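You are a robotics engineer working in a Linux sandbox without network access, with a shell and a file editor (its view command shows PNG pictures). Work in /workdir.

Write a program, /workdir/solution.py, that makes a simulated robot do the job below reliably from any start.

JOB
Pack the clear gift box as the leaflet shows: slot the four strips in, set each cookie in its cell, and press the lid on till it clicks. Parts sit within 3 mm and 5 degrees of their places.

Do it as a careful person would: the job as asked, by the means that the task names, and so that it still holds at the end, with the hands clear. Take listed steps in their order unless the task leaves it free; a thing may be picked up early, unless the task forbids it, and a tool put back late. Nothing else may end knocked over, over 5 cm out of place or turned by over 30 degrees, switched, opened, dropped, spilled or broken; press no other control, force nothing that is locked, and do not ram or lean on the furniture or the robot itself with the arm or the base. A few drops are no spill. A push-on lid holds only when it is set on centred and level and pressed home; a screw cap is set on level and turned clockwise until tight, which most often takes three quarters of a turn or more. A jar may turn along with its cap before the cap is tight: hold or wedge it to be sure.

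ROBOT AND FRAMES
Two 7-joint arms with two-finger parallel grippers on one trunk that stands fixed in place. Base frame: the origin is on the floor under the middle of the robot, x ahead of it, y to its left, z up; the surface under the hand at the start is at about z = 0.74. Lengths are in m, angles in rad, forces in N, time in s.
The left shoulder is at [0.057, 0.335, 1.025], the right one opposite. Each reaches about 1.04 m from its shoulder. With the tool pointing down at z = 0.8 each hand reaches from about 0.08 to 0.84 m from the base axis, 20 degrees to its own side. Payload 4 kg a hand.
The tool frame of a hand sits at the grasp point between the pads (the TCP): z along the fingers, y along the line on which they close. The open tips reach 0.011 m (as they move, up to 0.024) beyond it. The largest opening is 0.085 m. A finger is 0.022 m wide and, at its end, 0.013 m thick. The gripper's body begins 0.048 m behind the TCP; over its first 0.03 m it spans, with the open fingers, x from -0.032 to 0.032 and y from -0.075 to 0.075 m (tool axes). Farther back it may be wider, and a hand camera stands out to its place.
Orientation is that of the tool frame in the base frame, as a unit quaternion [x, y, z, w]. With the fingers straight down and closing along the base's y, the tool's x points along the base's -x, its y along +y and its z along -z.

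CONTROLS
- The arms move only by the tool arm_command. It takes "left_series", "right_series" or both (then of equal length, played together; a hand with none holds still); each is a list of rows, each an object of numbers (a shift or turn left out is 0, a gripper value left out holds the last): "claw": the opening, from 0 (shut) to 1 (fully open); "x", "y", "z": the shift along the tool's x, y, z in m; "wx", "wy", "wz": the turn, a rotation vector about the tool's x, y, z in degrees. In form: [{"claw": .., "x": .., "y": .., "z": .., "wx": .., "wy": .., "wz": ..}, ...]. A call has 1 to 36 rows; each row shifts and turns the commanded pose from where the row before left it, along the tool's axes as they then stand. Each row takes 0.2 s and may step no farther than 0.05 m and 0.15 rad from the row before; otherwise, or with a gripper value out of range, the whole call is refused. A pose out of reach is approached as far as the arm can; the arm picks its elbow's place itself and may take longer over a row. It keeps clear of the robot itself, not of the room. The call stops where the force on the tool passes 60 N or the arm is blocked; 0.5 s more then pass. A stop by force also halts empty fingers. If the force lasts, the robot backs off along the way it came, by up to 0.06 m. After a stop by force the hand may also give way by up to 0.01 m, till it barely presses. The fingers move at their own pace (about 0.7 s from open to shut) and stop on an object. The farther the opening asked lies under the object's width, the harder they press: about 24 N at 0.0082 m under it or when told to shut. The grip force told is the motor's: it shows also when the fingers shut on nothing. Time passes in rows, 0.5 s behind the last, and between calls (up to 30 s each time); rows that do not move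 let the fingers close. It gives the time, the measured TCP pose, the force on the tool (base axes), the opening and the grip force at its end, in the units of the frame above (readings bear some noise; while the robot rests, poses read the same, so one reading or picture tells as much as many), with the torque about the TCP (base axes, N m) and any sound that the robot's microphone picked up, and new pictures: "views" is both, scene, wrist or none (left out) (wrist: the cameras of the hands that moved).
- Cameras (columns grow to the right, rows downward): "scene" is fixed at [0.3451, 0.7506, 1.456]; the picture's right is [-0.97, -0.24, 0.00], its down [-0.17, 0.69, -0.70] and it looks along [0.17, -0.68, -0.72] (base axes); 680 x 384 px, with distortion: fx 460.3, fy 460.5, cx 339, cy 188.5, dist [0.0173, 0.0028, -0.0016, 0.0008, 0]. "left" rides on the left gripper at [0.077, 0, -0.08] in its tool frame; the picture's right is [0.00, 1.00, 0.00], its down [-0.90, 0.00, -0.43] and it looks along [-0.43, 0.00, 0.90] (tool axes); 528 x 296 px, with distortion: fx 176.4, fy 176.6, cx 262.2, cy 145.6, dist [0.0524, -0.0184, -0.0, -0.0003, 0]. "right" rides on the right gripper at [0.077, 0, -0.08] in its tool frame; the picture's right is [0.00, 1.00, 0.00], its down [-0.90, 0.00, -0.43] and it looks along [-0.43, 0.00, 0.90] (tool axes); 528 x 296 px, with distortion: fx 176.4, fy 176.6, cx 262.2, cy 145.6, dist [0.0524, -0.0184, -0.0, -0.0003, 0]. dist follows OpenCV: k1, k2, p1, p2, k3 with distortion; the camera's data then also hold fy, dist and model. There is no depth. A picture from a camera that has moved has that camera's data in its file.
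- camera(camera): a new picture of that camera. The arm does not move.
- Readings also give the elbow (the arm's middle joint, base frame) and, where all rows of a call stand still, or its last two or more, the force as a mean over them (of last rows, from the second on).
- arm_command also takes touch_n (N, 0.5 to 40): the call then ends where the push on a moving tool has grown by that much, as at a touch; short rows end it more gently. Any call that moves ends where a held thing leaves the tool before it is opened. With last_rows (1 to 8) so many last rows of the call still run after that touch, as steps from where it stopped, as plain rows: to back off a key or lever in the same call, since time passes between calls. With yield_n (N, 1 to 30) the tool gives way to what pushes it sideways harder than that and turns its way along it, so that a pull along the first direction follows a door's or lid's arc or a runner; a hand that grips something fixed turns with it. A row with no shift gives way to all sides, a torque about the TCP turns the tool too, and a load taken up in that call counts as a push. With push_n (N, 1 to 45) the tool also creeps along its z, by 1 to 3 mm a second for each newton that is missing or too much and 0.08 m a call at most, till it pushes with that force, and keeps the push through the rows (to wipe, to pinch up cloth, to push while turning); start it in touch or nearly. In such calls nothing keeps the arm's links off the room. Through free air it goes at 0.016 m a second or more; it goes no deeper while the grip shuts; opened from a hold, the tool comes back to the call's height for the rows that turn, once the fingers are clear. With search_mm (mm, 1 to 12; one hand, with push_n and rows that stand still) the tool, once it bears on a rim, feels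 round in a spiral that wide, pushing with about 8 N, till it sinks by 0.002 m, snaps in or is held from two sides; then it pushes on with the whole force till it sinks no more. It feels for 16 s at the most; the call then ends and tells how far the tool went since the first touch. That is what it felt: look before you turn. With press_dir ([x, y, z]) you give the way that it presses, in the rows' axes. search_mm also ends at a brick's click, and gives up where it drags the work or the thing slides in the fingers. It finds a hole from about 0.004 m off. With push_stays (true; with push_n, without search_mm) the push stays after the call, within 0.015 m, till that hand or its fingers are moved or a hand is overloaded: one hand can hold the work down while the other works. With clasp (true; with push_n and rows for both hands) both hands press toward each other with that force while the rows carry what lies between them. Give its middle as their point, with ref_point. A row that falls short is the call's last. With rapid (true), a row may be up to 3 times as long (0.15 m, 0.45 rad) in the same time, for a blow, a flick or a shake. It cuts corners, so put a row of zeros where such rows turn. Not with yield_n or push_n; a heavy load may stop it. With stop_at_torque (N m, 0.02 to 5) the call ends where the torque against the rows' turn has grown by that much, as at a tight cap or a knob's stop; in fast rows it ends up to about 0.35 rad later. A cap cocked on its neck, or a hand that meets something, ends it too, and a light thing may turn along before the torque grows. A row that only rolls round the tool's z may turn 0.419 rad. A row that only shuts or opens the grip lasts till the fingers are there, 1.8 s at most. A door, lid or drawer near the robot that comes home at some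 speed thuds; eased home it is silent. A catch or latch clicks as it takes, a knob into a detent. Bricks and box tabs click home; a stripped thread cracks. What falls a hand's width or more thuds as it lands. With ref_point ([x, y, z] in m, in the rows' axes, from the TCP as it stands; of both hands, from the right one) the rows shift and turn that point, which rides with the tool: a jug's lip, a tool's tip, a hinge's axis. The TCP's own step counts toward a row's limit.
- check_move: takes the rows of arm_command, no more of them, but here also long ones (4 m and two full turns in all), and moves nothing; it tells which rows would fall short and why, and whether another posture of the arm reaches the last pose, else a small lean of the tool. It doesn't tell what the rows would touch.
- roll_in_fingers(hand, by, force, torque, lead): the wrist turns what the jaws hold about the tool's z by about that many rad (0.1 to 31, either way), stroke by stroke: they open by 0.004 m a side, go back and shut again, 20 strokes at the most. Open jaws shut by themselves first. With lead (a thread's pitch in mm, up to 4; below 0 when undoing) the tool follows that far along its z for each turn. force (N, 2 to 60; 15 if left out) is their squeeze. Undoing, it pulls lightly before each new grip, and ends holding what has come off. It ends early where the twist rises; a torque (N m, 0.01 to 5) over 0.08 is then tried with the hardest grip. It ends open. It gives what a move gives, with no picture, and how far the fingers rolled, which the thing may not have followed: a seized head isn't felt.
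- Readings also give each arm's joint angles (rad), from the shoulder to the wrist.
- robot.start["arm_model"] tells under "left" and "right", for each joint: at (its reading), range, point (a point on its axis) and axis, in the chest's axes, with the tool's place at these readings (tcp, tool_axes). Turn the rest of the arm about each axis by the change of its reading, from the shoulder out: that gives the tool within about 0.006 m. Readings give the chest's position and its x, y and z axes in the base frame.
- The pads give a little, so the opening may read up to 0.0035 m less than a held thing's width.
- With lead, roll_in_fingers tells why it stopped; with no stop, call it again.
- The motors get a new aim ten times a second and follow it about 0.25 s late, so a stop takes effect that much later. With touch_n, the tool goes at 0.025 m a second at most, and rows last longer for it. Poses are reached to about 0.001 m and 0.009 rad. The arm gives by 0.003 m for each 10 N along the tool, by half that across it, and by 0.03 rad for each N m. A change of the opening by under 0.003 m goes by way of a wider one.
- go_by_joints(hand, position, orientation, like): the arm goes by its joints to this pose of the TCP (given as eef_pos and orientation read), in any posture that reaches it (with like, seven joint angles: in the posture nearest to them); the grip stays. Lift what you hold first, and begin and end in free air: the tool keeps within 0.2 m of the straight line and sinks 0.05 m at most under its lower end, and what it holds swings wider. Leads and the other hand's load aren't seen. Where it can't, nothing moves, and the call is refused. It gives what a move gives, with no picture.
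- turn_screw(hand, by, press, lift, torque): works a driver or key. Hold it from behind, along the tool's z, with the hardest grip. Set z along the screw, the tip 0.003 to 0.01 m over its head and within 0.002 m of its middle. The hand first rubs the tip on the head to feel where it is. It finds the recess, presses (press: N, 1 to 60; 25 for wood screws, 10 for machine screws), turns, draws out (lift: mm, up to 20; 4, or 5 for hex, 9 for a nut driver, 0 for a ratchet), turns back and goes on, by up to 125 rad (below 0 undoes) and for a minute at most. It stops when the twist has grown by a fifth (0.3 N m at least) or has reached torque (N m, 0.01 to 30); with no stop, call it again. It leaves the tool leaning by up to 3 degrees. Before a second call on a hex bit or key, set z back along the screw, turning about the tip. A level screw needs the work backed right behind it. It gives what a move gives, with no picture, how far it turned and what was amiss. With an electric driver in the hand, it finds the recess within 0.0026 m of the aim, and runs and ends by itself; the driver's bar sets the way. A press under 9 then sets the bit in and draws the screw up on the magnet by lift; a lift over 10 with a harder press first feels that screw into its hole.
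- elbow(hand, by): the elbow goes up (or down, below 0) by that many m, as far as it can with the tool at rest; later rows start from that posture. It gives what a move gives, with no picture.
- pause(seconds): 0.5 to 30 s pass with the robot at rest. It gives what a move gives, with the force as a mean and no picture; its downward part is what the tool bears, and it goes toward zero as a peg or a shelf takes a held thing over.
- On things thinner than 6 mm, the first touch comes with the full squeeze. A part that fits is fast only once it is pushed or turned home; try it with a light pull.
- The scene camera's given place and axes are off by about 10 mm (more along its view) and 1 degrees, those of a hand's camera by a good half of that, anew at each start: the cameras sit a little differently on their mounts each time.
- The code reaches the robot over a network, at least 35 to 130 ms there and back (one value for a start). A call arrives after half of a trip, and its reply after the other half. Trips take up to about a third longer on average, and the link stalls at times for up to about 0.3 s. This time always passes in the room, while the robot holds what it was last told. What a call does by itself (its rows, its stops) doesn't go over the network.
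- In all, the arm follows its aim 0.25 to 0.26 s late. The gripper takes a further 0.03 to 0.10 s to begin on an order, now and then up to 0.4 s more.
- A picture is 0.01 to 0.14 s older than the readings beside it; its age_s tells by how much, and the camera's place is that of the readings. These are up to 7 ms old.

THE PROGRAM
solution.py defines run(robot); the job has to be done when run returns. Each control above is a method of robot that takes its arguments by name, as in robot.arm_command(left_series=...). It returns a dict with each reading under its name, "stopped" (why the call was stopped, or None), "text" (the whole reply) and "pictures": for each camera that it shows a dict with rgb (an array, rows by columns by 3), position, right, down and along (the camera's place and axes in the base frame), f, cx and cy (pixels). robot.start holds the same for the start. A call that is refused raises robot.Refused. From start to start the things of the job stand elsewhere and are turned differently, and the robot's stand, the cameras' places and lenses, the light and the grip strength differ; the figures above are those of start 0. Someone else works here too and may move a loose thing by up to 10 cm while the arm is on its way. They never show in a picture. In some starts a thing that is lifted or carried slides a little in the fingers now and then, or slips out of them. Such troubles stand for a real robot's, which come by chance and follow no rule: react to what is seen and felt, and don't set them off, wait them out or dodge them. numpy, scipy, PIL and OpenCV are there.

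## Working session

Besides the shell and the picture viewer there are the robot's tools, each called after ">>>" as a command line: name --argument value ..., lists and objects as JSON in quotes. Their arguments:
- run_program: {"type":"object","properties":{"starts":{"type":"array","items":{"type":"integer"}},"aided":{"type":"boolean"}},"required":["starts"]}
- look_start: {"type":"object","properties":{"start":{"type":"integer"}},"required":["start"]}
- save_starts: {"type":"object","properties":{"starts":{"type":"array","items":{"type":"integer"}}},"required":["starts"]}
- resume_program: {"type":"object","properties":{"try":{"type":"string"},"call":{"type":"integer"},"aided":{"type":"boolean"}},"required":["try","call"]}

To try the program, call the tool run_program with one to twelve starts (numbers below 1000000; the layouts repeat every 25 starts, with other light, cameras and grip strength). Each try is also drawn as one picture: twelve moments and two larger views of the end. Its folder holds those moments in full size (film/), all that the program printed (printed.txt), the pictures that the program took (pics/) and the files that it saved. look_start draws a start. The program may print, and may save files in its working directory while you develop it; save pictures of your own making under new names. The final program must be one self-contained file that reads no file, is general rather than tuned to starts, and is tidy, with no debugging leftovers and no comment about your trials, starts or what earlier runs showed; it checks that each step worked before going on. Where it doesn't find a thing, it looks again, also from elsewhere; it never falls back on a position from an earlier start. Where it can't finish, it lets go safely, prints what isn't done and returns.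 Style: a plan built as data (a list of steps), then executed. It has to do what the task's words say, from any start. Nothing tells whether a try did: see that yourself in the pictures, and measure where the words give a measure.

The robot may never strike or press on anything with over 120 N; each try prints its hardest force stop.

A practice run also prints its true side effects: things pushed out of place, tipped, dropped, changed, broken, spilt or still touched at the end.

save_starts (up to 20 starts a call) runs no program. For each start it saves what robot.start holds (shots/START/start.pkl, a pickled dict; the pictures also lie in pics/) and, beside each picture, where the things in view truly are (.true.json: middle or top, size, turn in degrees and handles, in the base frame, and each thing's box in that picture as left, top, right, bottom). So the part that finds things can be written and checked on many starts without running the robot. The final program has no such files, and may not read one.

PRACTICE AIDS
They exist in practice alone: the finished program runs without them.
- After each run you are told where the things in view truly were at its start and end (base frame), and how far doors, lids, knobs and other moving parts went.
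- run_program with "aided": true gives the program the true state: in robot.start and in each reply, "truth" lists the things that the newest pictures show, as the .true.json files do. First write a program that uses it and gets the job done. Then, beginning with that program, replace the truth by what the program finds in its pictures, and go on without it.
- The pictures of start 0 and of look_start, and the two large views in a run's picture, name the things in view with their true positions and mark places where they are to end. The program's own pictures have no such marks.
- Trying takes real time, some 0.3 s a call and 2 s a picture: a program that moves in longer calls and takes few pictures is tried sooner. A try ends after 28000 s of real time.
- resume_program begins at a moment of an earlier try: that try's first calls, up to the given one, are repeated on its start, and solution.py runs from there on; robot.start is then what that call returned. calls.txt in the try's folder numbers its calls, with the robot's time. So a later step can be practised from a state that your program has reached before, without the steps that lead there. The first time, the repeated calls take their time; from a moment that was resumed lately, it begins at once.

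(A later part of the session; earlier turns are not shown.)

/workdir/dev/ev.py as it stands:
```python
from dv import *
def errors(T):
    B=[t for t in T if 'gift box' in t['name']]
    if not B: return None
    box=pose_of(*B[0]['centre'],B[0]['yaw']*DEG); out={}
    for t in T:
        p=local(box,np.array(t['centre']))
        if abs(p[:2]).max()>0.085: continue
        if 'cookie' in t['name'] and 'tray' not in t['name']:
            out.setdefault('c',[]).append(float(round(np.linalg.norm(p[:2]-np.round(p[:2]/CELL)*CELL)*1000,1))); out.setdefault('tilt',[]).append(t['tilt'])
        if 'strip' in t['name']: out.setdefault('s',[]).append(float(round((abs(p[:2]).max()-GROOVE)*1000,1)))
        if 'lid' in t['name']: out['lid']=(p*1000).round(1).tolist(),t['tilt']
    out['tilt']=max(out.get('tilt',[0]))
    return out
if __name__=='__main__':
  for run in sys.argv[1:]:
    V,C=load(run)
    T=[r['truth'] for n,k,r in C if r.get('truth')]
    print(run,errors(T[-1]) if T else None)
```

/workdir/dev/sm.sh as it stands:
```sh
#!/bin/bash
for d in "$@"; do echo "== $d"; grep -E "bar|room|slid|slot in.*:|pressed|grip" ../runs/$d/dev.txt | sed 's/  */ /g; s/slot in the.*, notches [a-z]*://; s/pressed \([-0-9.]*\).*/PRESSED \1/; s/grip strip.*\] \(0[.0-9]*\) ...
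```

```bash
cd /workdir/dev; cat src/f_packer.py src/g_plan.py; cat dv.py; cat drop.py drop2.py
```

```text
# ---------------------------------------------------------------- the work

LOOKOUTS = [np.array(spot) for spot in product((0.38, 0.64), (-0.22, -0.02, 0.18, 0.38))]
SURVEY = [(np.array(spot), height) for height, spots in (
    (0.3, [(0.38, -0.02), (0.38, -0.22), (0.64, -0.22), (0.64, -0.02), (0.68, 0.14), (0.38, 0.18)]),
    (0.24, [(x, y) for y in (0.06, -0.12, -0.3) for x in (0.3, 0.51, 0.72)])) for spot in spots]
ENTRY_SHIFTS = np.array([0, 0, 0.7, -0.7, 0, 1.4, -1.4, 0.7, -0.7, 2, -2]) * MM


def f(p): return np.r_[(p[:3]*1000).round(1),(p[3:]/DEG).round(1)]  # DEV


class Packer:
    """The steps of the job, and what has been seen of the table so far."""

    def __init__(self, robot):
        self.left, self.right = Hand(robot, "left"), Hand(robot, "right")
        self.hand = self.left
        self.box = pose_of(*np.mean(LOOKOUTS, axis=0), FLOOR)
        self.strips = []
        self.rack = None
        self.astray = False
        self.survey = cycle(SURVEY)
        self.sightings = {kind: [] for kind in COOKIES}

    def use(self, hand):
        """Make a hand the working one, with the other out of its way."""
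        if hand is not self.hand:
            self.hand.park()
            self.hand = hand
        return hand

    def search(self, name, first, spot):
        """Look from a place, then from the lookouts round about, until a thing is spotted."""
        for place in [first] + sorted(LOOKOUTS, key=lambda lookout: apart(lookout, first)):
            found = spot(self.hand.look_down(place, 0.3), place)
            if found is not None:
                return found
        raise Setback(f"no {name} was found")

    def take_postures(self):
        for hand in (self.right, self.left):
            hand.take_posture()
            hand.grip(WIDEST)
            hand.park()

    def withdraw(self):
        """Put back whatever is still held, and take the hands away."""
        for hand in (self.left, self.right):
            if hand.load:
                self.use(hand).put_back()
        self.hand.park()

    # ------------------------------------------------------------ the box

    def find_box(self):
        self.box = self.search("box", self.box, lambda view, around: spot_box(view, around, self.box[3], self.strips))

    def calibrate(self, name):
        self.use(getattr(self, name))
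        self.find_box()
        self.box = calibrate(self.hand, self.box)

    def see_box(self, yaw=None):
        """Measure the box's pose afresh; gives the view."""
        hand = self.hand
        for _ in range(3):
            if yaw is None:
                view = hand.look_down(self.box, 0.235)
            else:
                hand.travel(hand.viewpoint(carry(pose_of(*self.box[:3], yaw), [-0.045, 0, 0]), 0.21, yaw))
                view = hand.look()
            box = fit_box(view, self.box, self.strips)
            if box is not None:
                self.box = box
                return view
            self.find_box()
        raise Setback("the box could not be measured")

    def box_stands(self, view):
        """Whether a close view shows the box where it was measured."""
        shapes = self.strips if len(self.strips) > 2 else [BOX]
        box, agreement = fit([view], shapes, self.box, [0.005, 0.005, 0, 0.05, 0, 0], (4, 2.5))
        print("DEV stands", f(box - self.box)[[0, 1, 3]], round(agreement, 2))
        return agreement > 0.68 and apart(box, self.box) < 3.5 * MM

    # ------------------------------------------------------------ strips

    def sight_strip(self, strip):
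        """Hover over an upright strip and measure it closely."""
        hand = self.hand
        hand.travel(hand.leaning(compose(strip, pose_of(z=32 * MM))), opening=STRIP_OPENING)
        strip, agreement = fit([hand.look()], [STRIP], strip, [0.005, 0.005, 0, 0.05, 0, 0], (10, 5, 2.5))
        print("DEV strip", f(strip), round(agreement, 2))
        if agreement < 0.5:
            raise Setback("the strip is no longer where it was seen")
        return strip

    def take_upright_strip(self, strip):
        hand = self.hand
        self.rack = self.sight_strip(hand.facing(pose_of(*strip[:5])))
        self.astray = True
        hand.take("strip", self.rack, STRIP_WIDTH, hand.leaning(compose(self.rack, inverse(STRIP_HELD))))

    def take_flat_strip(self, slab, side, along):
        """Take a flat strip across its width, some way from its middle; its edge on one side is to become its top."""
        hand = self.hand
        low_edge = max(slab[2] - abs(np.sin(slab[5])) * STRIP_HEIGHT / 2, TABLE + 2 * MM)
        grasp = hand.facing(compose(pose_of(*slab[:2], low_edge, *slab[3:5]), pose_of(along, 0, SLAB_DEPTH)))
        hand.travel(hand.leaning(at_height(grasp, max(grasp[2] + 15 * MM, HOVER))), opening=SLAB_OPENING)
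        hand.take("strip", on_edge(pose_of(*slab[:5]), side), STRIP_HEIGHT, hand.leaning(grasp))

    def rest_strip(self):
        """Lay a flat strip across a corner of the box's rim, where its middle is free; gives its pose."""
        hand = self.hand
        yaw = hand.yaws(self.box, self.box[3] + QUARTER / 2, QUARTER)[0]
        slab = compose(pose_of(*self.box[:2], RIM + STRIP_WIDTH / 2, yaw), pose_of(y=56 * MM))
        hand.load.source = compose(slab, pose_of(-hand.load.held[0], 0, SLAB_DEPTH))
        hand.put_back()
        return slab

    def pick_racked_strip(self, near, up):
        """Look across the strips that stand near a pose, and take one with its notches the right way."""
        hand = self.hand
        bearing = hand.bearing(near)
        yaw = max(nearest_angle(near[3] + QUARTER, bearing, np.pi), bearing + 10 * DEG)
        for back in (0.07, 0.13, 0.19, 0.02):
            spot = carry(pose_of(*near[:3], yaw), [-back, 0, 0])
            hand.travel(hand.viewpoint(spot, 0.2, yaw, 12 * DEG), opening=WIDEST)
            view = hand.look()
            for strip in sorted(standing_strips(view, near), key=lambda pose: apart(pose, view.eye)):
                if not in_box(self.box, strip[:3], 25 * MM) and notches_up(view, strip) == up:
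                    self.take_upright_strip(strip)
                    return hand.load
        return None

    def get_at_strip(self, slab, views, up):
        """Take a fallen strip by its middle, or else move it to where that is easier; gives its pose."""
        side = np.copysign(1, slab[5])
        verdicts = [notches_up(view, on_edge(slab, side)) for view in (views[:2] if upright(slab) else views[2:])]
        notched = next((verdict for verdict in verdicts if verdict is not None), None)
        taken = crowding(views[2], slab, self.box, self.strips)
        grasp = (taken.max(1) + 1.5 * abs(SLAB_GRASPS)).argmin()
        print("DEV room", *verdicts, SLAB_GRASPS[grasp], taken[grasp].round(2), taken.mean(0).round(2))
        try:
            if upright(slab) and notched == up:
                self.take_upright_strip(on_edge(slab, side))
                return slab
            if abs(slab[5]) < 35 * DEG and taken[grasp].max() < 0.2:
                self.take_flat_strip(slab, side if notched == up else -side, SLAB_GRASPS[grasp])
                well_held = notched is not None and abs(SLAB_GRASPS[grasp]) < 15 * MM and abs(slab[5]) < 17 * DEG
                return slab if well_held else self.rest_strip()
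        except Setback:
            self.hand.back_off()
        right, left = taken.mean(0)
        lean = np.sin(2 * slab[5]) * (abs(slab[5]) > 17 * DEG)
        way = np.copysign(1, right - left - lean) * axes_of(levelled(slab))[:, 1]
        top = slab + pose_of(*4 * MM * way[:2], carry(pose_of(roll=slab[5]), SLAB.corners)[:, 2].max())
        self.hand.drag(top, 22 * MM * way, 0, 0, push_n=4)
        return slab + pose_of(*15 * MM * way[:2])

    def pick_fallen_strip(self, places, up):
        """Look from some places for a strip that has fallen, and take it."""
        hand = self.hand
        slab = fallen_strip([hand.look_down(place, 0.24) for place in places], self.box, self.strips)
        for _ in range(5):
            if slab is None:
                return None
            views = [hand.look_down(compose(levelled(slab), pose_of(y=y)), 0.24) for y in (-0.07, 0.07, 0)]
            slab = fallen_strip(views, self.box, self.strips)
            if slab is not None and apart(slab, views[-1].eye) < 0.04:
                slab = self.get_at_strip(slab, views, up)
            if hand.load:
                return hand.load
        raise Setback("the fallen strip cannot be got at")

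    def pick_strip(self, up):
        """Take the strip that was dropped on the way from the rack to the box, or else one from the rack."""
        def pick_seen(view, around):
            bars = [bar for bar in red_bars(view, around, 0.3) if not is_slotted(bar, self.box, self.strips)]
            if not bars:
                return None
            places = [compose(bars[0], pose_of(y=y)) for y in (-0.04, 0.04)]
            return self.rack is not None and self.pick_fallen_strip(places, up) or self.pick_racked_strip(bars[0], up)

        if self.astray and self.pick_fallen_strip(np.linspace(self.rack, self.box, 4), up):
            return
        if self.rack is None or not self.pick_racked_strip(self.rack, up):
            self.search("strip", self.box + pose_of(0.1, 0.05), pick_seen)

    def turn_strip(self):
        """Pass a flat strip to the right hand, which turns it on edge by one end, and take it back."""
        left, right = self.left, self.right
        flat = left.load.held
        middle = compose(EXCHANGE, pose_of(*carry(flat, [0, 0, -STRIP_HEIGHT / 2]) * [1, 0, 1]))
        vice = compose(middle, pose_of(STRIP_HALF + 4 * MM, pitch=-QUARTER)) - pose_of(yaw=4 * QUARTER)
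        rolls = [compose(vice, pose_of(yaw=turn)) for turn in np.linspace(-np.sign(flat[1]) * QUARTER, 0, 14)]
        left.travel(EXCHANGE)
        try:
            right.travel(compose(rolls[0], pose_of(z=0.05)), opening=STRIP_OPENING)
            right.go(rolls[0], step=0.01)
            right.close_on("strip", middle, STRIP_WIDTH)
            left.release(SLAB_OPENING)
            left.go(compose(middle, pose_of(z=0.06)), step=0.02)
            right.go(*rolls[1:])
            strip = self.sight_strip(compose(middle, pose_of(z=STRIP_HEIGHT / 2)))
            left.go(compose(strip, inverse(STRIP_HELD)), step=0.01)
            left.close_on("strip", strip, STRIP_WIDTH)
            left.load.source = compose(self.rack, inverse(STRIP_HELD))
        finally:
            right.release(STRIP_OPENING)
            right.go(compose(right.aim, pose_of(z=0.06)), step=0.02)
            right.park()

    def strip_in_hand(self, view):
        self.hand.check_load()
        strip, agreement = fit([view], [STRIP], compose(view.tool, pose_of(z=self.hand.load.held[2])), [0.005, 0.002, 0, 0.02, 0, 0], (10, 5, 2.5))
        print("DEV held", f(compose(inverse(view.tool), strip)), round(agreement, 2))
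        return compose(inverse(view.tool), strip)

    def feel_home(self, home):
        """Lower the strip, shifting along it while it catches on the rim or a notch; False if it never goes in."""
        hand, entry = self.hand, home[2] + RIM - FLOOR
        for shift in ENTRY_SHIFTS:
            pose = compose(home, pose_of(shift))
            hand.go(at_height(pose, max(hand.aim[2], entry) + 3 * MM), step=4 * MM)
            hand.lower(pose, entry - 5 * MM, touch=2, step=MM)
            print("DEV entry", f(hand.pose - home), hand.stopped is not None)
            if not hand.stopped:
                gap = hand.lower(pose, home[2] - 4 * MM, touch=4) - 4 * MM
                print("DEV home", f(hand.pose - home), hand.force)
                if gap < 7 * MM:
                    return True
        return False

    def slot_strip(self, up, turn, side):
        """Slot a strip with its notches up or down into the grooves on one side of the box's middle."""
        hand = self.use(self.left)
        if not hand.load:
            self.pick_strip(up)
        if hand.load.width > STRIP_WIDTH:
            self.turn_strip()
        yaw = hand.yaws(self.box, self.box[3] + turn, np.pi)[0]
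        held = self.strip_in_hand(self.see_box(yaw))
        seat = compose(self.box, groove(turn, side))
        seat[3] = nearest_angle(seat[3], yaw, np.pi)
        hand.go(at_height(compose(seat, inverse(held)), RIM + STRIP_HEIGHT + 18 * MM), step=0.02)
        view = hand.look()
        held = self.strip_in_hand(view)
        if not self.box_stands(view):
            raise Setback("the box has shifted")
        if not self.feel_home(compose(seat, inverse(held))):
            hand.put_back()
            self.find_box()
            raise Setback("the strip does not go into its grooves")
        self.strips.append(slotted(turn, side))
        self.astray = False
        hand.release(14 * MM)

    def press_strip(self, turn, side):
        """Press on a slotted strip with a fingertip, and feel that it is down."""
        hand = self.hand
        top = compose(self.box, groove(turn, side))
        top[3] = nearest_angle(top[3], hand.pose[3], np.pi)
        top = compose(top, pose_of(0, 6 * MM, fingertip(0)))
        hand.travel(at_height(top, top[2] + 14 * MM), opening=0)
        gap = hand.lower(top, top[2] - 4 * MM, touch=5) - 4 * MM
        print("DEV pressed", round(gap * 1000, 1), hand.force)
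        if abs(gap) > 2.5 * MM:
            hand.rise()
            self.see_box()
            raise Setback("the strip's top is not at its height")

    # ------------------------------------------------------------ cookies

    def sight(self, kind, cookie, agreement):
        """Note where a cookie was seen; the surest sighting comes last."""
        known = [item for item in self.sightings[kind] if apart(item[0], cookie) > 0.025]
        self.sightings[kind] = sorted(known + [(cookie, agreement)], key=lambda item: item[1])

    def survey_cookies(self):
        """Look for cookies from the next lookout."""
        spot, height = next(self.survey)
        view = self.use(self.right if spot[1] < 0.1 else self.left).look_down(spot, height)
        for kind in COOKIES:
            for cookie, agreement in spot_cookies(view, kind, self.box, 0.27):
                self.sight(kind, cookie, agreement)
        print("DEV sightings", spot, {k[0]: [f(c)[:2].round().astype(int).tolist() for c, a in v] for k, v in self.sightings.items()})

    def find_cookie(self, kind, seat):
        """Bring the better hand over a cookie of a kind; gives the cookie's pose and the view of it."""
        for _ in range(len(SURVEY) + 1):
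            while self.sightings[kind]:
                cookie, _ = self.sightings[kind].pop()
                hand = self.use(max((self.left, self.right), key=lambda h: (least_pitch(h, cookie, seat), h is self.hand)))
                for _ in range(3):
                    view = hand.look_down(cookie, 0.2, COOKIE_OPENING)
                    near = spot_cookies(view, kind, self.box, 0.15)
                    if not near:
                        break
                    cookie, agreement = min(near, key=lambda item: apart(item[0], view.eye))
                    print("DEV cookie", kind, hand.name, f(cookie)[:2], round(agreement, 2))
                    if apart(cookie, view.eye) < 0.015 and agreement > 0.7:
                        self.sight(kind, cookie, 2.0)
                        return cookie, view
            self.survey_cookies()
        raise Setback(f"no {kind} cookie was found")

    def pick_cookie(self, kind, seat):
        cookie, view = self.find_cookie(kind, seat)
        hand = self.hand
        least = least_pitch(hand, cookie, seat)
        choices = [(clutter(view, cookie, yaw) - 0.02 * pitch + 0.001 * abs(yaw - hand.pose[3]), yaw, pitch)
                   for pitch in PINCH_PITCHES[PINCH_PITCHES <= least][:3] if np.isfinite(least)
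                   for yaw in pinch_yaws(hand, cookie, pitch)]
        if not choices:
            raise Setback(f"the {kind} cookie is out of reach")
        _, yaw, pitch = min(choices)
        waist = at_height(cookie, TABLE + COOKIE_WAIST)
        grasp = pinch_pose(waist, yaw, pitch)
        hand.travel(at_height(grasp, grasp[2] + 35 * MM))
        again, agreement = fit_cookie(hand.look(), kind, cookie)
        print("DEV hover", round(pitch / DEG), round(min(choices)[0], 3), f(again - cookie)[:2], round(agreement, 2))
        if agreement < 0.4 or apart(again, cookie) > 5 * MM:
            raise Setback(f"the {kind} cookie is no longer where it was seen")
        hand.take(f"{kind} cookie", waist, COOKIE_WIDTH, grasp)

    def seat(self, cell):
        return compose(self.box, pose_of(*np.array(cell) * CELL))

    def set_cookie(self, kind, cell):
        """Set a cookie of a kind into a cell of the box."""
        if not self.hand.load:
            self.pick_cookie(kind, self.seat(cell))
        hand, seat = self.hand, self.seat(cell)
        pitch, waist = hand.load.source[4], hand.load.held[:3] * [1, 0, 1]
        poses = [release_pose(self.box, seat, yaw, pitch, waist) for yaw in pinch_yaws(hand, seat, pitch)]
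        if not poses:
            hand.put_back()
            raise Setback("the cell is out of reach")
        pose = min(poses, key=lambda pose: pose[2] + 0.001 * abs(pose[3] - hand.pose[3]))
        hand.travel(at_height(pose, pose[2] + 22 * MM), step=0.025)
        view = hand.look()
        hand.check_load()
        if not self.box_stands(view):
            measured = self.box
            self.see_box()
            if apart(self.box, measured) > MM:
                raise Setback("the box has shifted")
            hand.travel(at_height(pose, pose[2] + 22 * MM), step=0.025)
        gap = hand.lower(pose, pose[2], touch=3, step=4 * MM)
        print("DEV drop", cell, round((pose[2] - FLOOR) * 1000), f(hand.pose - pose), hand.stopped is not None)
        if gap > 4 * MM:
            raise Setback("the cookie met something over its cell")
        self.sightings[kind].pop()
        hand.release(42 * MM)

    def measure_cookie(self, view, kind, cell):
        """The pose of the cookie in a cell, from a view of the box or else from right over the cell."""
        for height in (0.2, 0.17, 0.23, None):
            cookie, agreement = fit_cookie(view, kind, self.seat(cell))
            print("DEV landed", cell, f(cookie - self.seat(cell))[:2], round(agreement, 2))
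            if agreement > 0.5:
                return cookie
            if height:
                view = self.hand.look_down(self.seat(cell), height)
        raise Setback(f"no upright {kind} cookie shows in its cell")

    def slide_cookie(self, cookie, seat):
        """Lay the fingertips on a cookie's dome and slide it to the middle of its cell."""
        top = compose(seat, pose_of(*np.clip(local(seat, cookie[:3])[:2], -2.5 * MM, 2.5 * MM), COOKIE_HEIGHT))
        hand = self.use(min((self.hand, self.left, self.right), key=lambda h: abs(h.overreach(at_height(top, TRAVEL)))))
        hand.drag(top, seat - cookie, SLIDE_OPENING, QUARTER)

    def centre_cookies(self, slack, *cells):
        """See that the cookies in some cells sit in the middle of them, and slide those that do not."""
        for _ in range(3):
            view = self.see_box()
            cookies = [(self.measure_cookie(view, kind, cell), self.seat(cell)) for kind, cell in cells]
            astray = [pair for pair in cookies if apart(*pair) > slack]
            if not astray:
                return
            for cookie, seat in astray:
                self.slide_cookie(cookie, seat)
        raise Setback("a cookie does not stay in the middle of its cell")

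    # ------------------------------------------------------------ the lid

    def pick_lid(self):
        hand = self.hand
        lid = self.search("lid", self.box + pose_of(0, 0.2), lambda view, around: spot_lid(view, around, self.box))
        lid[3] = hand.yaws(lid, lid[3], QUARTER)[0]
        hand.travel(hand.viewpoint(carry(lid, [-0.04, 0, 0]), 0.2, lid[3]), opening=45 * MM)
        lid = fit([hand.look()], [LID], lid, [0.005, 0.005, 0, 0.05, 0, 0])[0]
        hand.travel(compose(lid, pose_of(z=0.06)))
        lid, agreement = fit([hand.look()], [LID], lid, [0.005, 0.005, 0, 0.05, 0, 0])
        print("DEV lid", f(lid), round(agreement, 2))
        if agreement < 0.5:
            raise Setback("the lid is no longer where it was seen")
        hand.take("lid", lid, KNOB_WIDTH, compose(lid, inverse(LID_HELD)))

    def lid_in_hand(self, view):
        self.hand.check_load()
        lid, agreement = fit([view], [LID], compose(view.tool, LID_HELD), [0.005, 0.002, 0.003, 0.03, 0.03, 0])
        print("DEV held", f(compose(inverse(view.tool), lid)), round(agreement, 2))
        return compose(inverse(view.tool), lid)

    def press_lid(self):
        """Set the lid on the box and press until it clicks."""
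        self.use(self.right if self.left.load else self.left)
        self.see_box()
        hand = self.use(self.left)
        if not hand.load:
            self.pick_lid()
        seat = pose_of(*self.box[:2], LID_HOME, hand.yaws(self.box, self.box[3], QUARTER)[0])
        hand.travel(at_height(seat, TRAVEL), step=0.025)
        view = hand.look()
        home = compose(seat, inverse(self.lid_in_hand(view)))
        if not self.box_stands(view):
            raise Setback("the box has shifted")
        hand.go(at_height(home, home[2] + 13 * MM), step=0.01)
        gap = hand.lower(home, home[2] - 3 * MM, touch=3, step=MM) - 3 * MM
        print("DEV lid touch", f(hand.pose - home), hand.heard)
        if gap > 4.5 * MM:
            raise Setback("the lid rests on the rim")
        for force in (22, 30, 40):
            hand.lower(home, hand.aim[2] - 20 * MM, touch=force, step=MM)
            print("DEV lid press", force, f(hand.pose - home), hand.force, hand.heard)
            if "snap" in hand.heard:
                hand.release(45 * MM)
                hand.look()  # DEV
                return
        raise Setback("the lid does not click")


# ---------------------------------------------------------------- the plan

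@dataclass
class Step:
    title: str
    action: Callable
    arguments: tuple = ()


STRIPS = [("near strip, notches up", True, QUARTER, 1), ("far strip, notches up", True, QUARTER, -1),
          ("left strip, notches down", False, 0.0, 1), ("right strip, notches down", False, 0.0, -1)]
CELLS = [("white", (0, 0)),
         *(("yellow", cell) for cell in ((1, 0), (0, 1), (-1, 0), (0, -1))),
         *(("brown", cell) for cell in ((1, 1), (-1, 1), (1, -1), (-1, -1)))]
ATTEMPTS = 5

PLAN = [
    Step("bring the arms into posture", Packer.take_postures),
    *(Step(f"measure the {name} camera on the box", Packer.calibrate, (name,)) for name in ("right", "left")),
    *(step for name, up, turn, side in STRIPS for step in (
        Step(f"slot in the {name}", Packer.slot_strip, (up, turn, side)),
        Step(f"press down the {name}", Packer.press_strip, (turn, side)))),
    *(step for kind, cell in CELLS for step in (
        Step(f"set a {kind} cookie in cell {cell}", Packer.set_cookie, (kind, cell)),
        Step(f"centre the cookie in cell {cell}", Packer.centre_cookies, (1.7 * MM, (kind, cell))))),
    Step("check all cookies", Packer.centre_cookies, (2 * MM, *CELLS)),
    Step("press the lid on", Packer.press_lid),
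]


def carry_out(packer, step, failures):
    """Do one step, beginning it afresh after each setback; False if it cannot be done."""
    for attempt in range(ATTEMPTS):
        try:
            if attempt:
                packer.hand.back_off()
            step.action(packer, *step.arguments)
            return True
        except failures as failure:
            print(f"{step.title}: {failure}")
    return False


def run(robot):
    packer, failures, steps = Packer(robot), (Setback, robot.Refused), list(PLAN)
    while steps and carry_out(packer, steps[0], failures):
        print("DEV done", steps[0].title)
        steps.pop(0)
    carry_out(packer, Step("take the hands away", Packer.withdraw), failures)
    print("Not done: " + "; ".join(step.title for step in steps) if steps else "The box is packed and shut.")
import sys,glob,pickle,time
src=''.join(open(f).read() for f in sorted(glob.glob('/workdir/dev/src/*.py')))
import builtins,os
def print(*a,**k):
    if os.environ.get('V') or not (a and isinstance(a[0],str) and a[0].startswith('DEV')): builtins.print(*a,**k)
exec(compile(src,'src','exec'))
from mont import mont
np.set_printoptions(precision=4,suppress=True,linewidth=200)
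def oldview(l,mount=np.zeros(6)):
    pic=l['pic'];given=np.array([pic['right'],pic['down'],pic['along']]).T
    tool=pose_from(l['p'],given@CAMERA_AXES.T)
    tool[:3]=pic['position']-axes_of(tool)@CAMERA_PLACE
    return View(pic,tool,l['w'],mount)
def oldmount(y):
    return np.r_[CAMERA_AXES@y[:3],CAMERA_AXES@y[3:6]]
def bgr(v): return np.uint8(np.clip(v.rgb[:,:,::-1],0,255)).copy()
def draw(v,shape,pose,k=2,reach=2.5,im=None):
    if im is None: im=cv2.resize(bgr(v),None,fx=k,fy=k,interpolation=cv2.INTER_CUBIC)
    _,px,n=outline(v,shape,pose)
    for p in px: cv2.circle(im,tuple(int(round(a)) for a in (p+.5)*k-.5),0 if k<4 else 1,(255,0,255),-1)
    if reach:
        for p in find_edges(v,shape,pose,reach)[1]: cv2.circle(im,tuple(int(round(a)) for a in (p+.5)*k-.5),0 if k<4 else 1,(255,255,0),-1)
    return im
def load(run):
    d=pickle.load(open(glob.glob(f'/workdir/runs/{run}/log.pkl')[0],'rb'))
    V=[]
    for l in d['views']:
        if np.ndim(l['pic']['rgb'])<3: l['pic']['rgb']=cv2.imdecode(l['pic']['rgb'],1)
        v=View(l['pic'],l['tool'],l['opening'],l['mount']);v.l=l;V.append(v)
    return V,d['calls']
def f(p): return np.r_[(p[:3]*1000).round(1),(p[3:]/DEG).round(2)]
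def calls(C,a,b,hand='left'):
    prev=None
    for i,(n,k,r) in enumerate(C):
        if hand+'_eef_pos' not in r: 
            if a<=i+1<=b: print(i+1,n)
            continue
        R=Rotation.from_quat(r[hand+'_orientation']).as_matrix();p=np.array(r[hand+'_eef_pos'])
        if a<=i+1<=b and prev is not None:
            q,Q=prev[0].copy(),prev[1].copy()
            for row in k.get(hand+'_series',[]):
                q=q+Q@[row.get(c,0) for c in 'xyz'];Q=Q@Rotation.from_rotvec(np.radians([row.get(c,0) for c in('wx','wy','wz')])).as_matrix()
            print(i+1,n,len(k.get(hand+'_series',[])),'t',r['time'],'p',(p*1000).round(1),'asked',((q-prev[0])*1000).round(1),'err',((p-q)*1000).round(1),np.degrees(Rotation.from_matrix(R@Q.T).as_rotvec()).round(2),'F',r[hand+'_wrist_force'],r[hand+'_wrist_torque'],r[hand+'_grip_width'],(r['stopped'] or '')[:40])
        prev=p,R
def moves(C,skip=0.0015):
    """print whenever a truth entry appears at a place not seen before"""
    seen={}
    for i,(n,k,r) in enumerate(C):
        for t in r.get('truth') or []:
            c=np.array(t['centre']);L=seen.setdefault(t['name'],[])
            if not any(np.linalg.norm(c-o)<skip for o in L):
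                if i>8 and any(w in t['name'] for w in('cookie','strip','box','lid')): print(i+1,t['name'][:12],t['centre'],t['yaw'],t['tilt'],end=' | ')
                L.append(c)
    print()


# ---- development: let each strip fall once, stop after the strips
PLAN = PLAN[:11]
_take, _dropped = Hand.take, set()
_slot = Packer.pick_strip
def _pick(self, up):
    _slot(self, up)
    k = len(self.strips)
    if k not in _dropped:
        _dropped.add(k)
        rng = np.random.default_rng(int(self.box[0] * 1e6) + k)
        hand = self.hand
        sign = rng.choice([-1, 1])
        hand.go(compose(hand.aim, pose_of(rng.normal() * 2 * MM, sign * rng.uniform(2, 9) * MM, roll=rng.normal() * 2 * DEG, yaw=rng.normal() * 1.5 * DEG)))
        hand.grip(10 * MM)
        hand.command([{}] * 3)
        raise Setback("dropped")
Packer.pick_strip = _pick


# ---- development: let each strip fall once on its way to the box, stop after the strips
PLAN = PLAN[:11]
_dropped, _armed = set(), []
_slot = Packer.pick_strip
def _pick(self, up):
    _slot(self, up)
    k = len(self.strips)
    if k not in _dropped:
        _dropped.add(k)
        _armed.append(np.random.default_rng(int(self.box[0] * 1e6) + k).uniform(0.15, 1.0))
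Packer.pick_strip = _pick
_command = Hand.command
def _cmd(self, rows, **options):
    if _armed and len(rows) > 7:
        share = _armed.pop()
        k = int(share * (len(rows) - 5))
        rows = [dict(r) for r in rows[:k + 4]]
        rows[k]["claw"] = 0.12
        _command(self, rows, **options)
        self.aim = self.pose.copy()
        print("DEV DROPPED", round(share, 2))
        raise Setback("dropped")
    _command(self, rows, **options)
Hand.command = _cmd
```

>>> run_program --starts '[78,89,91,67,68,69,70,71]' --aided true

```text
start 78: the program ran to its end; ended at 739 s after 313 calls; force stops 0; side effects: none; picture: runs/033_start78/film.png
truly, at the start (base frame, m): 
truly, at the end (base frame, m): 
161 ell (0, 1): the yellow cookie is no longer where it was seen
313 The box is packed and shut.

start 89: the program ran to its end; ended at 697 s after 306 calls; force stops 0; side effects: none; picture: runs/033_start89/film.png
truly, at the start (base frame, m): 
truly, at the end (base frame, m): 
231 ell (-1, 1): the brown cookie is no longer where it was seen
306 The box is packed and shut.

start 91: the program ran to its end; ended at 692 s after 301 calls; force stops 0; side effects: none; picture: runs/033_start91/film.png
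truly, at the start (base frame, m): clear gift box middle [0.503, 0.126, 0.758], turned 175.0 degrees; red divider strip middle [0.663, 0.232, 0.76], turned -101.0 degrees; red divider strip middle [0.696, 0.226, 0.76], turned -101.0 degrees; red divider strip middle [0.728, 0.22, 0.76], turned -101.0 degrees; red divider strip middle [0.76, 0.213, 0.76], turned -101.0 degrees; white sugar cookie middle [0.413, -0.107, 0.753], turned 69.0 degrees; yellow pineapple cookie middle [0.681, -0.028, 0.757], turned -2.0 degrees; yellow pineapple cookie middle [0.654, -0.179, 0.753], turned -180.0 degrees; yellow pineapple cookie middle [0.765, 0.07, 0.753], turned -58.0 degrees; yellow pineapple cookie middle [0.755, -0.198, 0.753], turned -134.0 degrees; brown cocoa cookie middle [0.577, -0.174, 0.753], turned 66.0 degrees; brown cocoa cookie middle [0.738, -0.066, 0.757], turned -50.0 degrees; brown cocoa cookie middle [0.601, -0.023, 0.757], turned -17.0 degrees; brown cocoa cookie middle [0.659, 0.057, 0.753], turned 46.0 degrees; clear square lid middle [0.516, 0.337, 0.76], turned 171.0 degrees; wooden strip rack middle [0.712, 0.223, 0.749], turned -101.0 degrees
truly, at the end (base frame, m): clear gift box middle [0.504, 0.123, 0.758], turned 175.0 degrees; red divider strip middle [0.477, 0.126, 0.756], turned -95.0 degrees; red divider strip middle [0.53, 0.121, 0.756], turned -95.0 degrees; red divider strip middle [0.506, 0.149, 0.756], turned 175.0 degrees; red divider strip middle [0.501, 0.097, 0.756], turned 175.0 degrees; white sugar cookie middle [0.504, 0.124, 0.757], turned 65.0 degrees; yellow pineapple cookie middle [0.508, 0.176, 0.757], turned -2.0 degrees; yellow pineapple cookie middle [0.557, 0.12, 0.757], turned -178.0 degrees; yellow pineapple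 cookie middle [0.452, 0.128, 0.757], turned -55.0 degrees; yellow pineapple cookie middle [0.499, 0.069, 0.757], turned 176.0 degrees; brown cocoa cookie middle [0.445, 0.076, 0.757], turned 64.0 degrees; brown cocoa cookie middle [0.561, 0.172, 0.757], turned -61.0 degrees; brown cocoa cookie middle [0.552, 0.065, 0.757], turned -18.0 degrees; brown cocoa cookie middle [0.456, 0.181, 0.757], turned 51.0 degrees; clear square lid middle [0.504, 0.123, 0.787], turned 175.0 degrees; green dotted ring middle [0.497, -0.453, 0.765], turned -90.0 degrees
260 ll (-1, -1): the brown cookie is no longer where it was seen
301 The box is packed and shut.

start 67: the program ran to its end; ended at 780 s after 327 calls; force stops 0; side effects: none; picture: runs/033_start67/film.png
truly, at the start (base frame, m): clear gift box middle [0.548, 0.077, 0.758], turned 177.0 degrees; red divider strip middle [0.675, 0.171, 0.76], turned -86.0 degrees; red divider strip middle [0.708, 0.173, 0.76], turned -86.0 degrees; red divider strip middle [0.741, 0.176, 0.76], turned -86.0 degrees; red divider strip middle [0.774, 0.178, 0.76], turned -86.0 degrees; white sugar cookie middle [0.495, -0.192, 0.757], turned -77.0 degrees; yellow pineapple cookie middle [0.611, -0.119, 0.757], turned 19.0 degrees; yellow pineapple cookie middle [0.417, -0.198, 0.753], turned 86.0 degrees; yellow pineapple cookie middle [0.666, -0.289, 0.753], turned 88.0 degrees; yellow pineapple cookie middle [0.509, -0.295, 0.753], turned 90.0 degrees; brown cocoa cookie middle [0.607, -0.193, 0.757], turned -32.0 degrees; brown cocoa cookie middle [0.829, -0.21, 0.753], turned 157.0 degrees; brown cocoa cookie middle [0.774, 0.015, 0.753], turned -33.0 degrees; brown cocoa cookie middle [0.675, -0.035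, 0.753], turned -21.0 degrees; clear square lid middle [0.526, 0.294, 0.76], turned -120.0 degrees; yellow fluted disc middle [0.497, -0.381, 0.761], turned -90.0 degrees
truly, at the end (base frame, m): clear gift box middle [0.549, 0.076, 0.758], turned 177.0 degrees; red divider strip middle [0.523, 0.078, 0.756], turned -93.0 degrees; red divider strip middle [0.576, 0.075, 0.756], turned -93.0 degrees; red divider strip middle [0.551, 0.103, 0.756], turned -3.0 degrees; red divider strip middle [0.548, 0.05, 0.756], turned -3.0 degrees; white sugar cookie middle [0.551, 0.078, 0.757], turned -70.0 degrees; yellow pineapple cookie middle [0.547, 0.023, 0.757], turned 22.0 degrees; yellow pineapple cookie middle [0.602, 0.074, 0.757], turned 84.0 degrees; yellow pineapple cookie middle [0.496, 0.079, 0.757], turned 87.0 degrees; yellow pineapple cookie middle [0.552, 0.13, 0.757], turned 104.0 degrees; brown cocoa cookie middle [0.494, 0.028, 0.757], turned -8.0 degrees; brown cocoa cookie middle [0.599, 0.021, 0.757], turned 151.0 degrees; brown cocoa cookie middle [0.606, 0.128, 0.757], turned -32.0 degrees; brown cocoa cookie middle [0.5, 0.132, 0.757], turned -18.0 degrees; clear square lid middle [0.549, 0.076, 0.787], turned -93.0 degrees; yellow fluted disc middle [0.497, -0.467, 0.761], turned -90.0 degrees
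48 ng left the tool; the commanded pose is now the measured one
327 The box is packed and shut.

start 68: the program ran to its end; ended at 630 s after 279 calls; force stops 0; side effects: none; picture: runs/033_start68/film.png
truly, at the start (base frame, m): clear gift box middle [0.375, 0.081, 0.758], turned -94.0 degrees; red divider strip middle [0.522, 0.186, 0.76], turned -66.0 degrees; red divider strip middle [0.552, 0.2, 0.76], turned -66.0 degrees; red divider strip middle [0.583, 0.213, 0.76], turned -66.0 degrees; red divider strip middle [0.613, 0.227, 0.76], turned -66.0 degrees; white sugar cookie middle [0.525, -0.229, 0.753], turned 33.0 degrees; yellow pineapple cookie middle [0.352, -0.217, 0.753], turned 161.0 degrees; yellow pineapple cookie middle [0.416, -0.055, 0.757], turned -57.0 degrees; yellow pineapple cookie middle [0.329, -0.136, 0.757], turned 45.0 degrees; yellow pineapple cookie middle [0.535, 0.026, 0.753], turned 70.0 degrees; brown cocoa cookie middle [0.403, -0.142, 0.757], turned -54.0 degrees; brown cocoa cookie middle [0.343, -0.064, 0.757], turned -62.0 degrees; brown cocoa cookie middle [0.613, -0.257, 0.753], turned -106.0 degrees; brown cocoa cookie middle [0.521, -0.131, 0.757], turned 61.0 degrees; clear square lid middle [0.353, 0.31, 0.76], turned -169.0 degrees; white guide ring middle [0.519, -0.331, 0.761], turned -90.0 degrees
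truly, at the end (base frame, m): clear gift box middle [0.405, 0.083, 0.758], turned -95.0 degrees; red divider strip middle [0.431, 0.081, 0.756], turned -95.0 degrees; red divider strip middle [0.378, 0.085, 0.756], turned -95.0 degrees; red divider strip middle [0.407, 0.109, 0.756], turned -5.0 degrees; red divider strip middle [0.403, 0.057, 0.756], turned -5.0 degrees; white sugar cookie middle [0.406, 0.082, 0.757], turned 32.0 degrees; yellow pineapple cookie middle [0.459, 0.078, 0.757], turned -152.0 degrees; yellow pineapple cookie middle [0.4, 0.03, 0.757], turned -128.0 degrees; yellow pineapple cookie middle [0.41, 0.137, 0.757], turned 50.0 degrees; yellow pineapple cookie middle [0.352, 0.086, 0.757], turned 67.0 degrees; brown cocoa cookie middle [0.463, 0.131, 0.757], turned -55.0 degrees; brown cocoa cookie middle [0.357, 0.14, 0.757], turned -67.0 degrees; brown cocoa cookie middle [0.347, 0.035, 0.757], turned -103.0 degrees; brown cocoa cookie middle [0.454, 0.025, 0.757], turned 57.0 degrees; clear square lid middle [0.405, 0.083, 0.787], turned 175.0 degrees; green dotted ring middle [0.347, -0.503, 0.765], turned -90.0 degrees
279 The box is packed and shut.

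start 69: the program ran to its end; ended at 773 s after 334 calls; force stops 0; side effects: none; picture: runs/033_start69/film.png
truly, at the start (base frame, m): clear gift box middle [0.512, 0.197, 0.758], turned -85.0 degrees; red divider strip middle [0.663, 0.301, 0.76], turned -87.0 degrees; red divider strip middle [0.696, 0.302, 0.76], turned -87.0 degrees; red divider strip middle [0.729, 0.304, 0.76], turned -87.0 degrees; red divider strip middle [0.762, 0.305, 0.76], turned -87.0 degrees; white sugar cookie middle [0.582, -0.144, 0.753], turned -47.0 degrees; yellow pineapple cookie middle [0.653, -0.13, 0.753], turned -94.0 degrees; yellow pineapple cookie middle [0.409, -0.061, 0.753], turned 154.0 degrees; yellow pineapple cookie middle [0.681, 0.128, 0.753], turned -131.0 degrees; yellow pineapple cookie middle [0.797, 0.157, 0.753], turned -168.0 degrees; brown cocoa cookie middle [0.5, -0.119, 0.753], turned -31.0 degrees; brown cocoa cookie middle [0.636, 0.024, 0.757], turned -123.0 degrees; brown cocoa cookie middle [0.716, -0.126, 0.753], turned 17.0 degrees; brown cocoa cookie middle [0.811, 0.047, 0.753], turned -29.0 degrees; clear square lid middle [0.517, 0.471, 0.76], turned -2.0 degrees; yellow fluted disc middle [0.497, -0.231, 0.761], turned -90.0 degrees
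truly, at the end (base frame, m): clear gift box middle [0.552, 0.288, 0.758], turned -84.0 degrees; red divider strip middle [0.526, 0.285, 0.756], turned -84.0 degrees; red divider strip middle [0.579, 0.291, 0.756], turned -84.0 degrees; red divider strip middle [0.55, 0.314, 0.756], turned -174.0 degrees; red divider strip middle [0.555, 0.261, 0.756], turned -174.0 degrees; white sugar cookie middle [0.552, 0.288, 0.757], turned -52.0 degrees; yellow pineapple cookie middle [0.547, 0.34, 0.757], turned -143.0 degrees; yellow pineapple cookie middle [0.606, 0.293, 0.757], turned 178.0 degrees; yellow pineapple cookie middle [0.558, 0.236, 0.757], turned -171.0 degrees; yellow pineapple cookie middle [0.499, 0.283, 0.757], turned -161.0 degrees; brown cocoa cookie middle [0.504, 0.23, 0.757], turned -38.0 degrees; brown cocoa cookie middle [0.493, 0.337, 0.757], turned -128.0 degrees; brown cocoa cookie middle [0.6, 0.347, 0.757], turned 14.0 degrees; brown cocoa cookie middle [0.609, 0.24, 0.757], turned -27.0 degrees; clear square lid middle [0.552, 0.288, 0.787], turned 6.0 degrees; green dotted ring middle [0.497, -0.403, 0.765], turned -90.0 degrees
26 e the right camera on the box: the views of the box disagree
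334 The box is packed and shut.

start 70: the program ran to its end; ended at 646 s after 277 calls; force stops 0; side effects: none; picture: runs/033_start70/film.png
truly, at the start (base frame, m): clear gift box middle [0.426, 0.084, 0.758], turned -112.0 degrees; red divider strip middle [0.588, 0.156, 0.76], turned -83.0 degrees; red divider strip middle [0.621, 0.16, 0.76], turned -83.0 degrees; red divider strip middle [0.654, 0.164, 0.76], turned -83.0 degrees; red divider strip middle [0.687, 0.168, 0.76], turned -83.0 degrees; white sugar cookie middle [0.708, -0.037, 0.753], turned 21.0 degrees; yellow pineapple cookie middle [0.644, 0.035, 0.753], turned 84.0 degrees; yellow pineapple cookie middle [0.586, -0.19, 0.757], turned 76.0 degrees; yellow pineapple cookie middle [0.601, -0.039, 0.753], turned -149.0 degrees; yellow pineapple cookie middle [0.494, -0.282, 0.753], turned 61.0 degrees; brown cocoa cookie middle [0.62, -0.116, 0.757], turned -93.0 degrees; brown cocoa cookie middle [0.386, -0.111, 0.757], turned 47.0 degrees; brown cocoa cookie middle [0.628, -0.257, 0.753], turned -161.0 degrees; brown cocoa cookie middle [0.398, -0.288, 0.753], turned -4.0 degrees; clear square lid middle [0.524, 0.356, 0.76], turned -87.0 degrees; wooden strip rack middle [0.637, 0.162, 0.749], turned -83.0 degrees
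truly, at the end (base frame, m): clear gift box middle [0.426, 0.083, 0.758], turned -111.0 degrees; red divider strip middle [0.402, 0.093, 0.756], turned -111.0 degrees; red divider strip middle [0.451, 0.074, 0.756], turned -111.0 degrees; red divider strip middle [0.436, 0.108, 0.756], turned -21.0 degrees; red divider strip middle [0.417, 0.058, 0.756], turned -21.0 degrees; white sugar cookie middle [0.426, 0.083, 0.757], turned 23.0 degrees; yellow pineapple cookie middle [0.475, 0.064, 0.757], turned 107.0 degrees; yellow pineapple cookie middle [0.377, 0.102, 0.757], turned 119.0 degrees; yellow pineapple cookie middle [0.445, 0.133, 0.757], turned -149.0 degrees; yellow pineapple cookie middle [0.406, 0.033, 0.757], turned 7.0 degrees; brown cocoa cookie middle [0.496, 0.114, 0.757], turned -86.0 degrees; brown cocoa cookie middle [0.396, 0.152, 0.757], turned 54.0 degrees; brown cocoa cookie middle [0.456, 0.014, 0.757], turned -135.0 degrees; brown cocoa cookie middle [0.357, 0.052, 0.757], turned -3.0 degrees; clear square lid middle [0.426, 0.083, 0.787], turned -111.0 degrees; yellow fluted disc middle [0.397, -0.467, 0.761], turned -90.0 degrees
277 The box is packed and shut.

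start 71: the program ran to its end; ended at 695 s after 297 calls; force stops 0; side effects: none; picture: runs/033_start71/film.png
truly, at the start (base frame, m): clear gift box middle [0.528, 0.027, 0.758], turned -86.0 degrees; red divider strip middle [0.659, 0.177, 0.76], turned -88.0 degrees; red divider strip middle [0.692, 0.178, 0.76], turned -88.0 degrees; red divider strip middle [0.725, 0.18, 0.76], turned -88.0 degrees; red divider strip middle [0.758, 0.181, 0.76], turned -88.0 degrees; white sugar cookie middle [0.725, -0.295, 0.753], turned -119.0 degrees; yellow pineapple cookie middle [0.678, -0.114, 0.757], turned -113.0 degrees; yellow pineapple cookie middle [0.403, -0.103, 0.753], turned 26.0 degrees; yellow pineapple cookie middle [0.674, 0.021, 0.753], turned 138.0 degrees; yellow pineapple cookie middle [0.534, -0.185, 0.757], turned -96.0 degrees; brown cocoa cookie middle [0.558, -0.273, 0.753], turned -65.0 degrees; brown cocoa cookie middle [0.727, -0.195, 0.757], turned 105.0 degrees; brown cocoa cookie middle [0.79, 0.004, 0.753], turned 109.0 degrees; brown cocoa cookie middle [0.812, -0.217, 0.753], turned -93.0 degrees; clear square lid middle [0.522, 0.239, 0.76], turned 73.0 degrees; yellow fluted disc middle [0.497, -0.381, 0.761], turned -90.0 degrees
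truly, at the end (base frame, m): clear gift box middle [0.526, 0.025, 0.758], turned -85.0 degrees; red divider strip middle [0.499, 0.023, 0.756], turned -85.0 degrees; red divider strip middle [0.552, 0.027, 0.756], turned -85.0 degrees; red divider strip middle [0.523, 0.051, 0.756], turned -175.0 degrees; red divider strip middle [0.528, -0.001, 0.756], turned -175.0 degrees; white sugar cookie middle [0.525, 0.025, 0.757], turned -120.0 degrees; yellow pineapple cookie middle [0.58, 0.03, 0.757], turned -111.0 degrees; yellow pineapple cookie middle [0.473, 0.02, 0.757], turned 60.0 degrees; yellow pineapple cookie middle [0.53, -0.027, 0.757], turned 148.0 degrees; yellow pineapple cookie middle [0.521, 0.078, 0.757], turned -90.0 degrees; brown cocoa cookie middle [0.468, 0.073, 0.757], turned -64.0 degrees; brown cocoa cookie middle [0.575, 0.083, 0.757], turned 100.0 degrees; brown cocoa cookie middle [0.582, -0.023, 0.757], turned 106.0 degrees; brown cocoa cookie middle [0.477, -0.032, 0.757], turned -86.0 degrees; clear square lid middle [0.526, 0.025, 0.787], turned 95.0 degrees; cocoa dough round middle [0.488, 0.514, 0.758], turned -90.0 degrees
297 The box is packed and shut.
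```

```bash
cd /workdir/dev; python ev.py 033_start78 033_start89 033_start91 033_start67 033_start68 033_start69 033_start70 033_start71; N=900 ./sm.sh 032_start80
```

```text
033_start78 {'s': [-0.3, -0.1, -0.3, 0.7], 'c': [1.0, 0.8, 1.4, 1.5, 0.7, 1.1, 1.1, 0.3, 0.7], 'tilt': 0, 'lid': ([0.0, 0.0, 29.0], 0)}
033_start89 {'s': [-0.6, -0.6, 0.4, -0.6], 'c': [1.0, 0.8, 0.3, 0.8, 1.9, 1.1, 1.2, 1.2, 1.4], 'tilt': 0, 'lid': ([0.0, 0.0, 29.0], 0)}
033_start91 {'s': [0.6, -0.5, -0.5, -0.4], 'c': [1.0, 0.7, 1.6, 1.2, 1.0, 1.9, 0.9, 0.5, 0.5], 'tilt': 0, 'lid': ([0.0, 0.0, 29.0], 0)}
033_start67 {'s': [-0.5, 0.4, 0.5, -0.6], 'c': [2.8, 0.8, 0.8, 0.3, 0.8, 2.6, 1.1, 1.8, 1.4], 'tilt': 0, 'lid': ([0.0, 0.0, 29.0], 0)}
033_start68 {'s': [-0.5, 0.5, -0.5, -0.5], 'c': [1.4, 1.0, 0.4, 1.0, 1.6, 0.5, 0.9, 0.5, 0.6], 'tilt': 0, 'lid': ([0.0, 0.0, 29.0], 0)}
033_start69 {'s': [-0.4, 0.6, -0.5, 0.6], 'c': [0.0, 1.2, 1.1, 1.1, 0.6, 0.8, 1.6, 0.7, 1.7], 'tilt': 0, 'lid': ([0.0, 0.0, 29.0], 0)}
033_start70 {'s': [-0.6, -0.0, 0.3, -0.0], 'c': [0.0, 0.8, 0.8, 0.3, 0.9, 1.2, 0.7, 0.7, 0.4], 'tilt': 0, 'lid': ([0.0, 0.0, 29.0], 0)}
033_start71 {'s': [0.5, -0.5, -0.4, -0.5], 'c': [1.0, 1.0, 0.4, 1.3, 0.4, 0.5, 0.6, 1.8, 0.9], 'tilt': 0, 'lid': ([0.0, 0.0, 29.0], 0)}
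== 032_start80
 47 grip 0.0027| 49  dropped| 58 bar [375.8 108.1 766.4 85. 15.1 -5.6] 0.96| 58 bar [375.8 108.1 766.4 85. 15.1 -5.6] 0.96| 64 bar [376.1 108.2 766. 85.1 15.1 6.1] 0.93| 64 bar [377.6 125.8 771. 85.2 15.1 7.4] 0.74| 64 room True 0.0 [0. 0.] [0. 0.]| 67 grip 0.0242| 72 grip 0.0029| 79 grip 0.0031| 95 PRESSED 0.4|101 grip 0.0028|103  dropped|112 bar [442. 145.8 753.6 88.3 0.1 -88.4] 0.66|112 bar [442. 145.6 753.7 88.3 0.1 -88.6] 0.65|118 bar [442.1 148.3 753.6 88.3 -0.2 -89.4] 0.73|118 room True True 0.03 [0. 0.] [0. 0.22]|125 slide [22. -0.7] 10.9 True|132 bar [442.1 146.4 753.5 88.3 -0. -89.2] 0.79|132 room True True 0.03 [0. 0.] [0. 0.21]|139 slide [22. -0.6] 11.2 True|146 bar [442.2 146.4 753.5 88.3 0. -89. ] 0.82|146 bar [589.6 193.9 767.9 87.7 -1.1 87.7] 0.83|146 bar [442.2 146. 753.6 88.4 0. -89.1] 0.74|146 room True True 0.03 [0. 0.] [0. 0.21]|153 slide [22. -0.6] 10.9 True|160 bar
```

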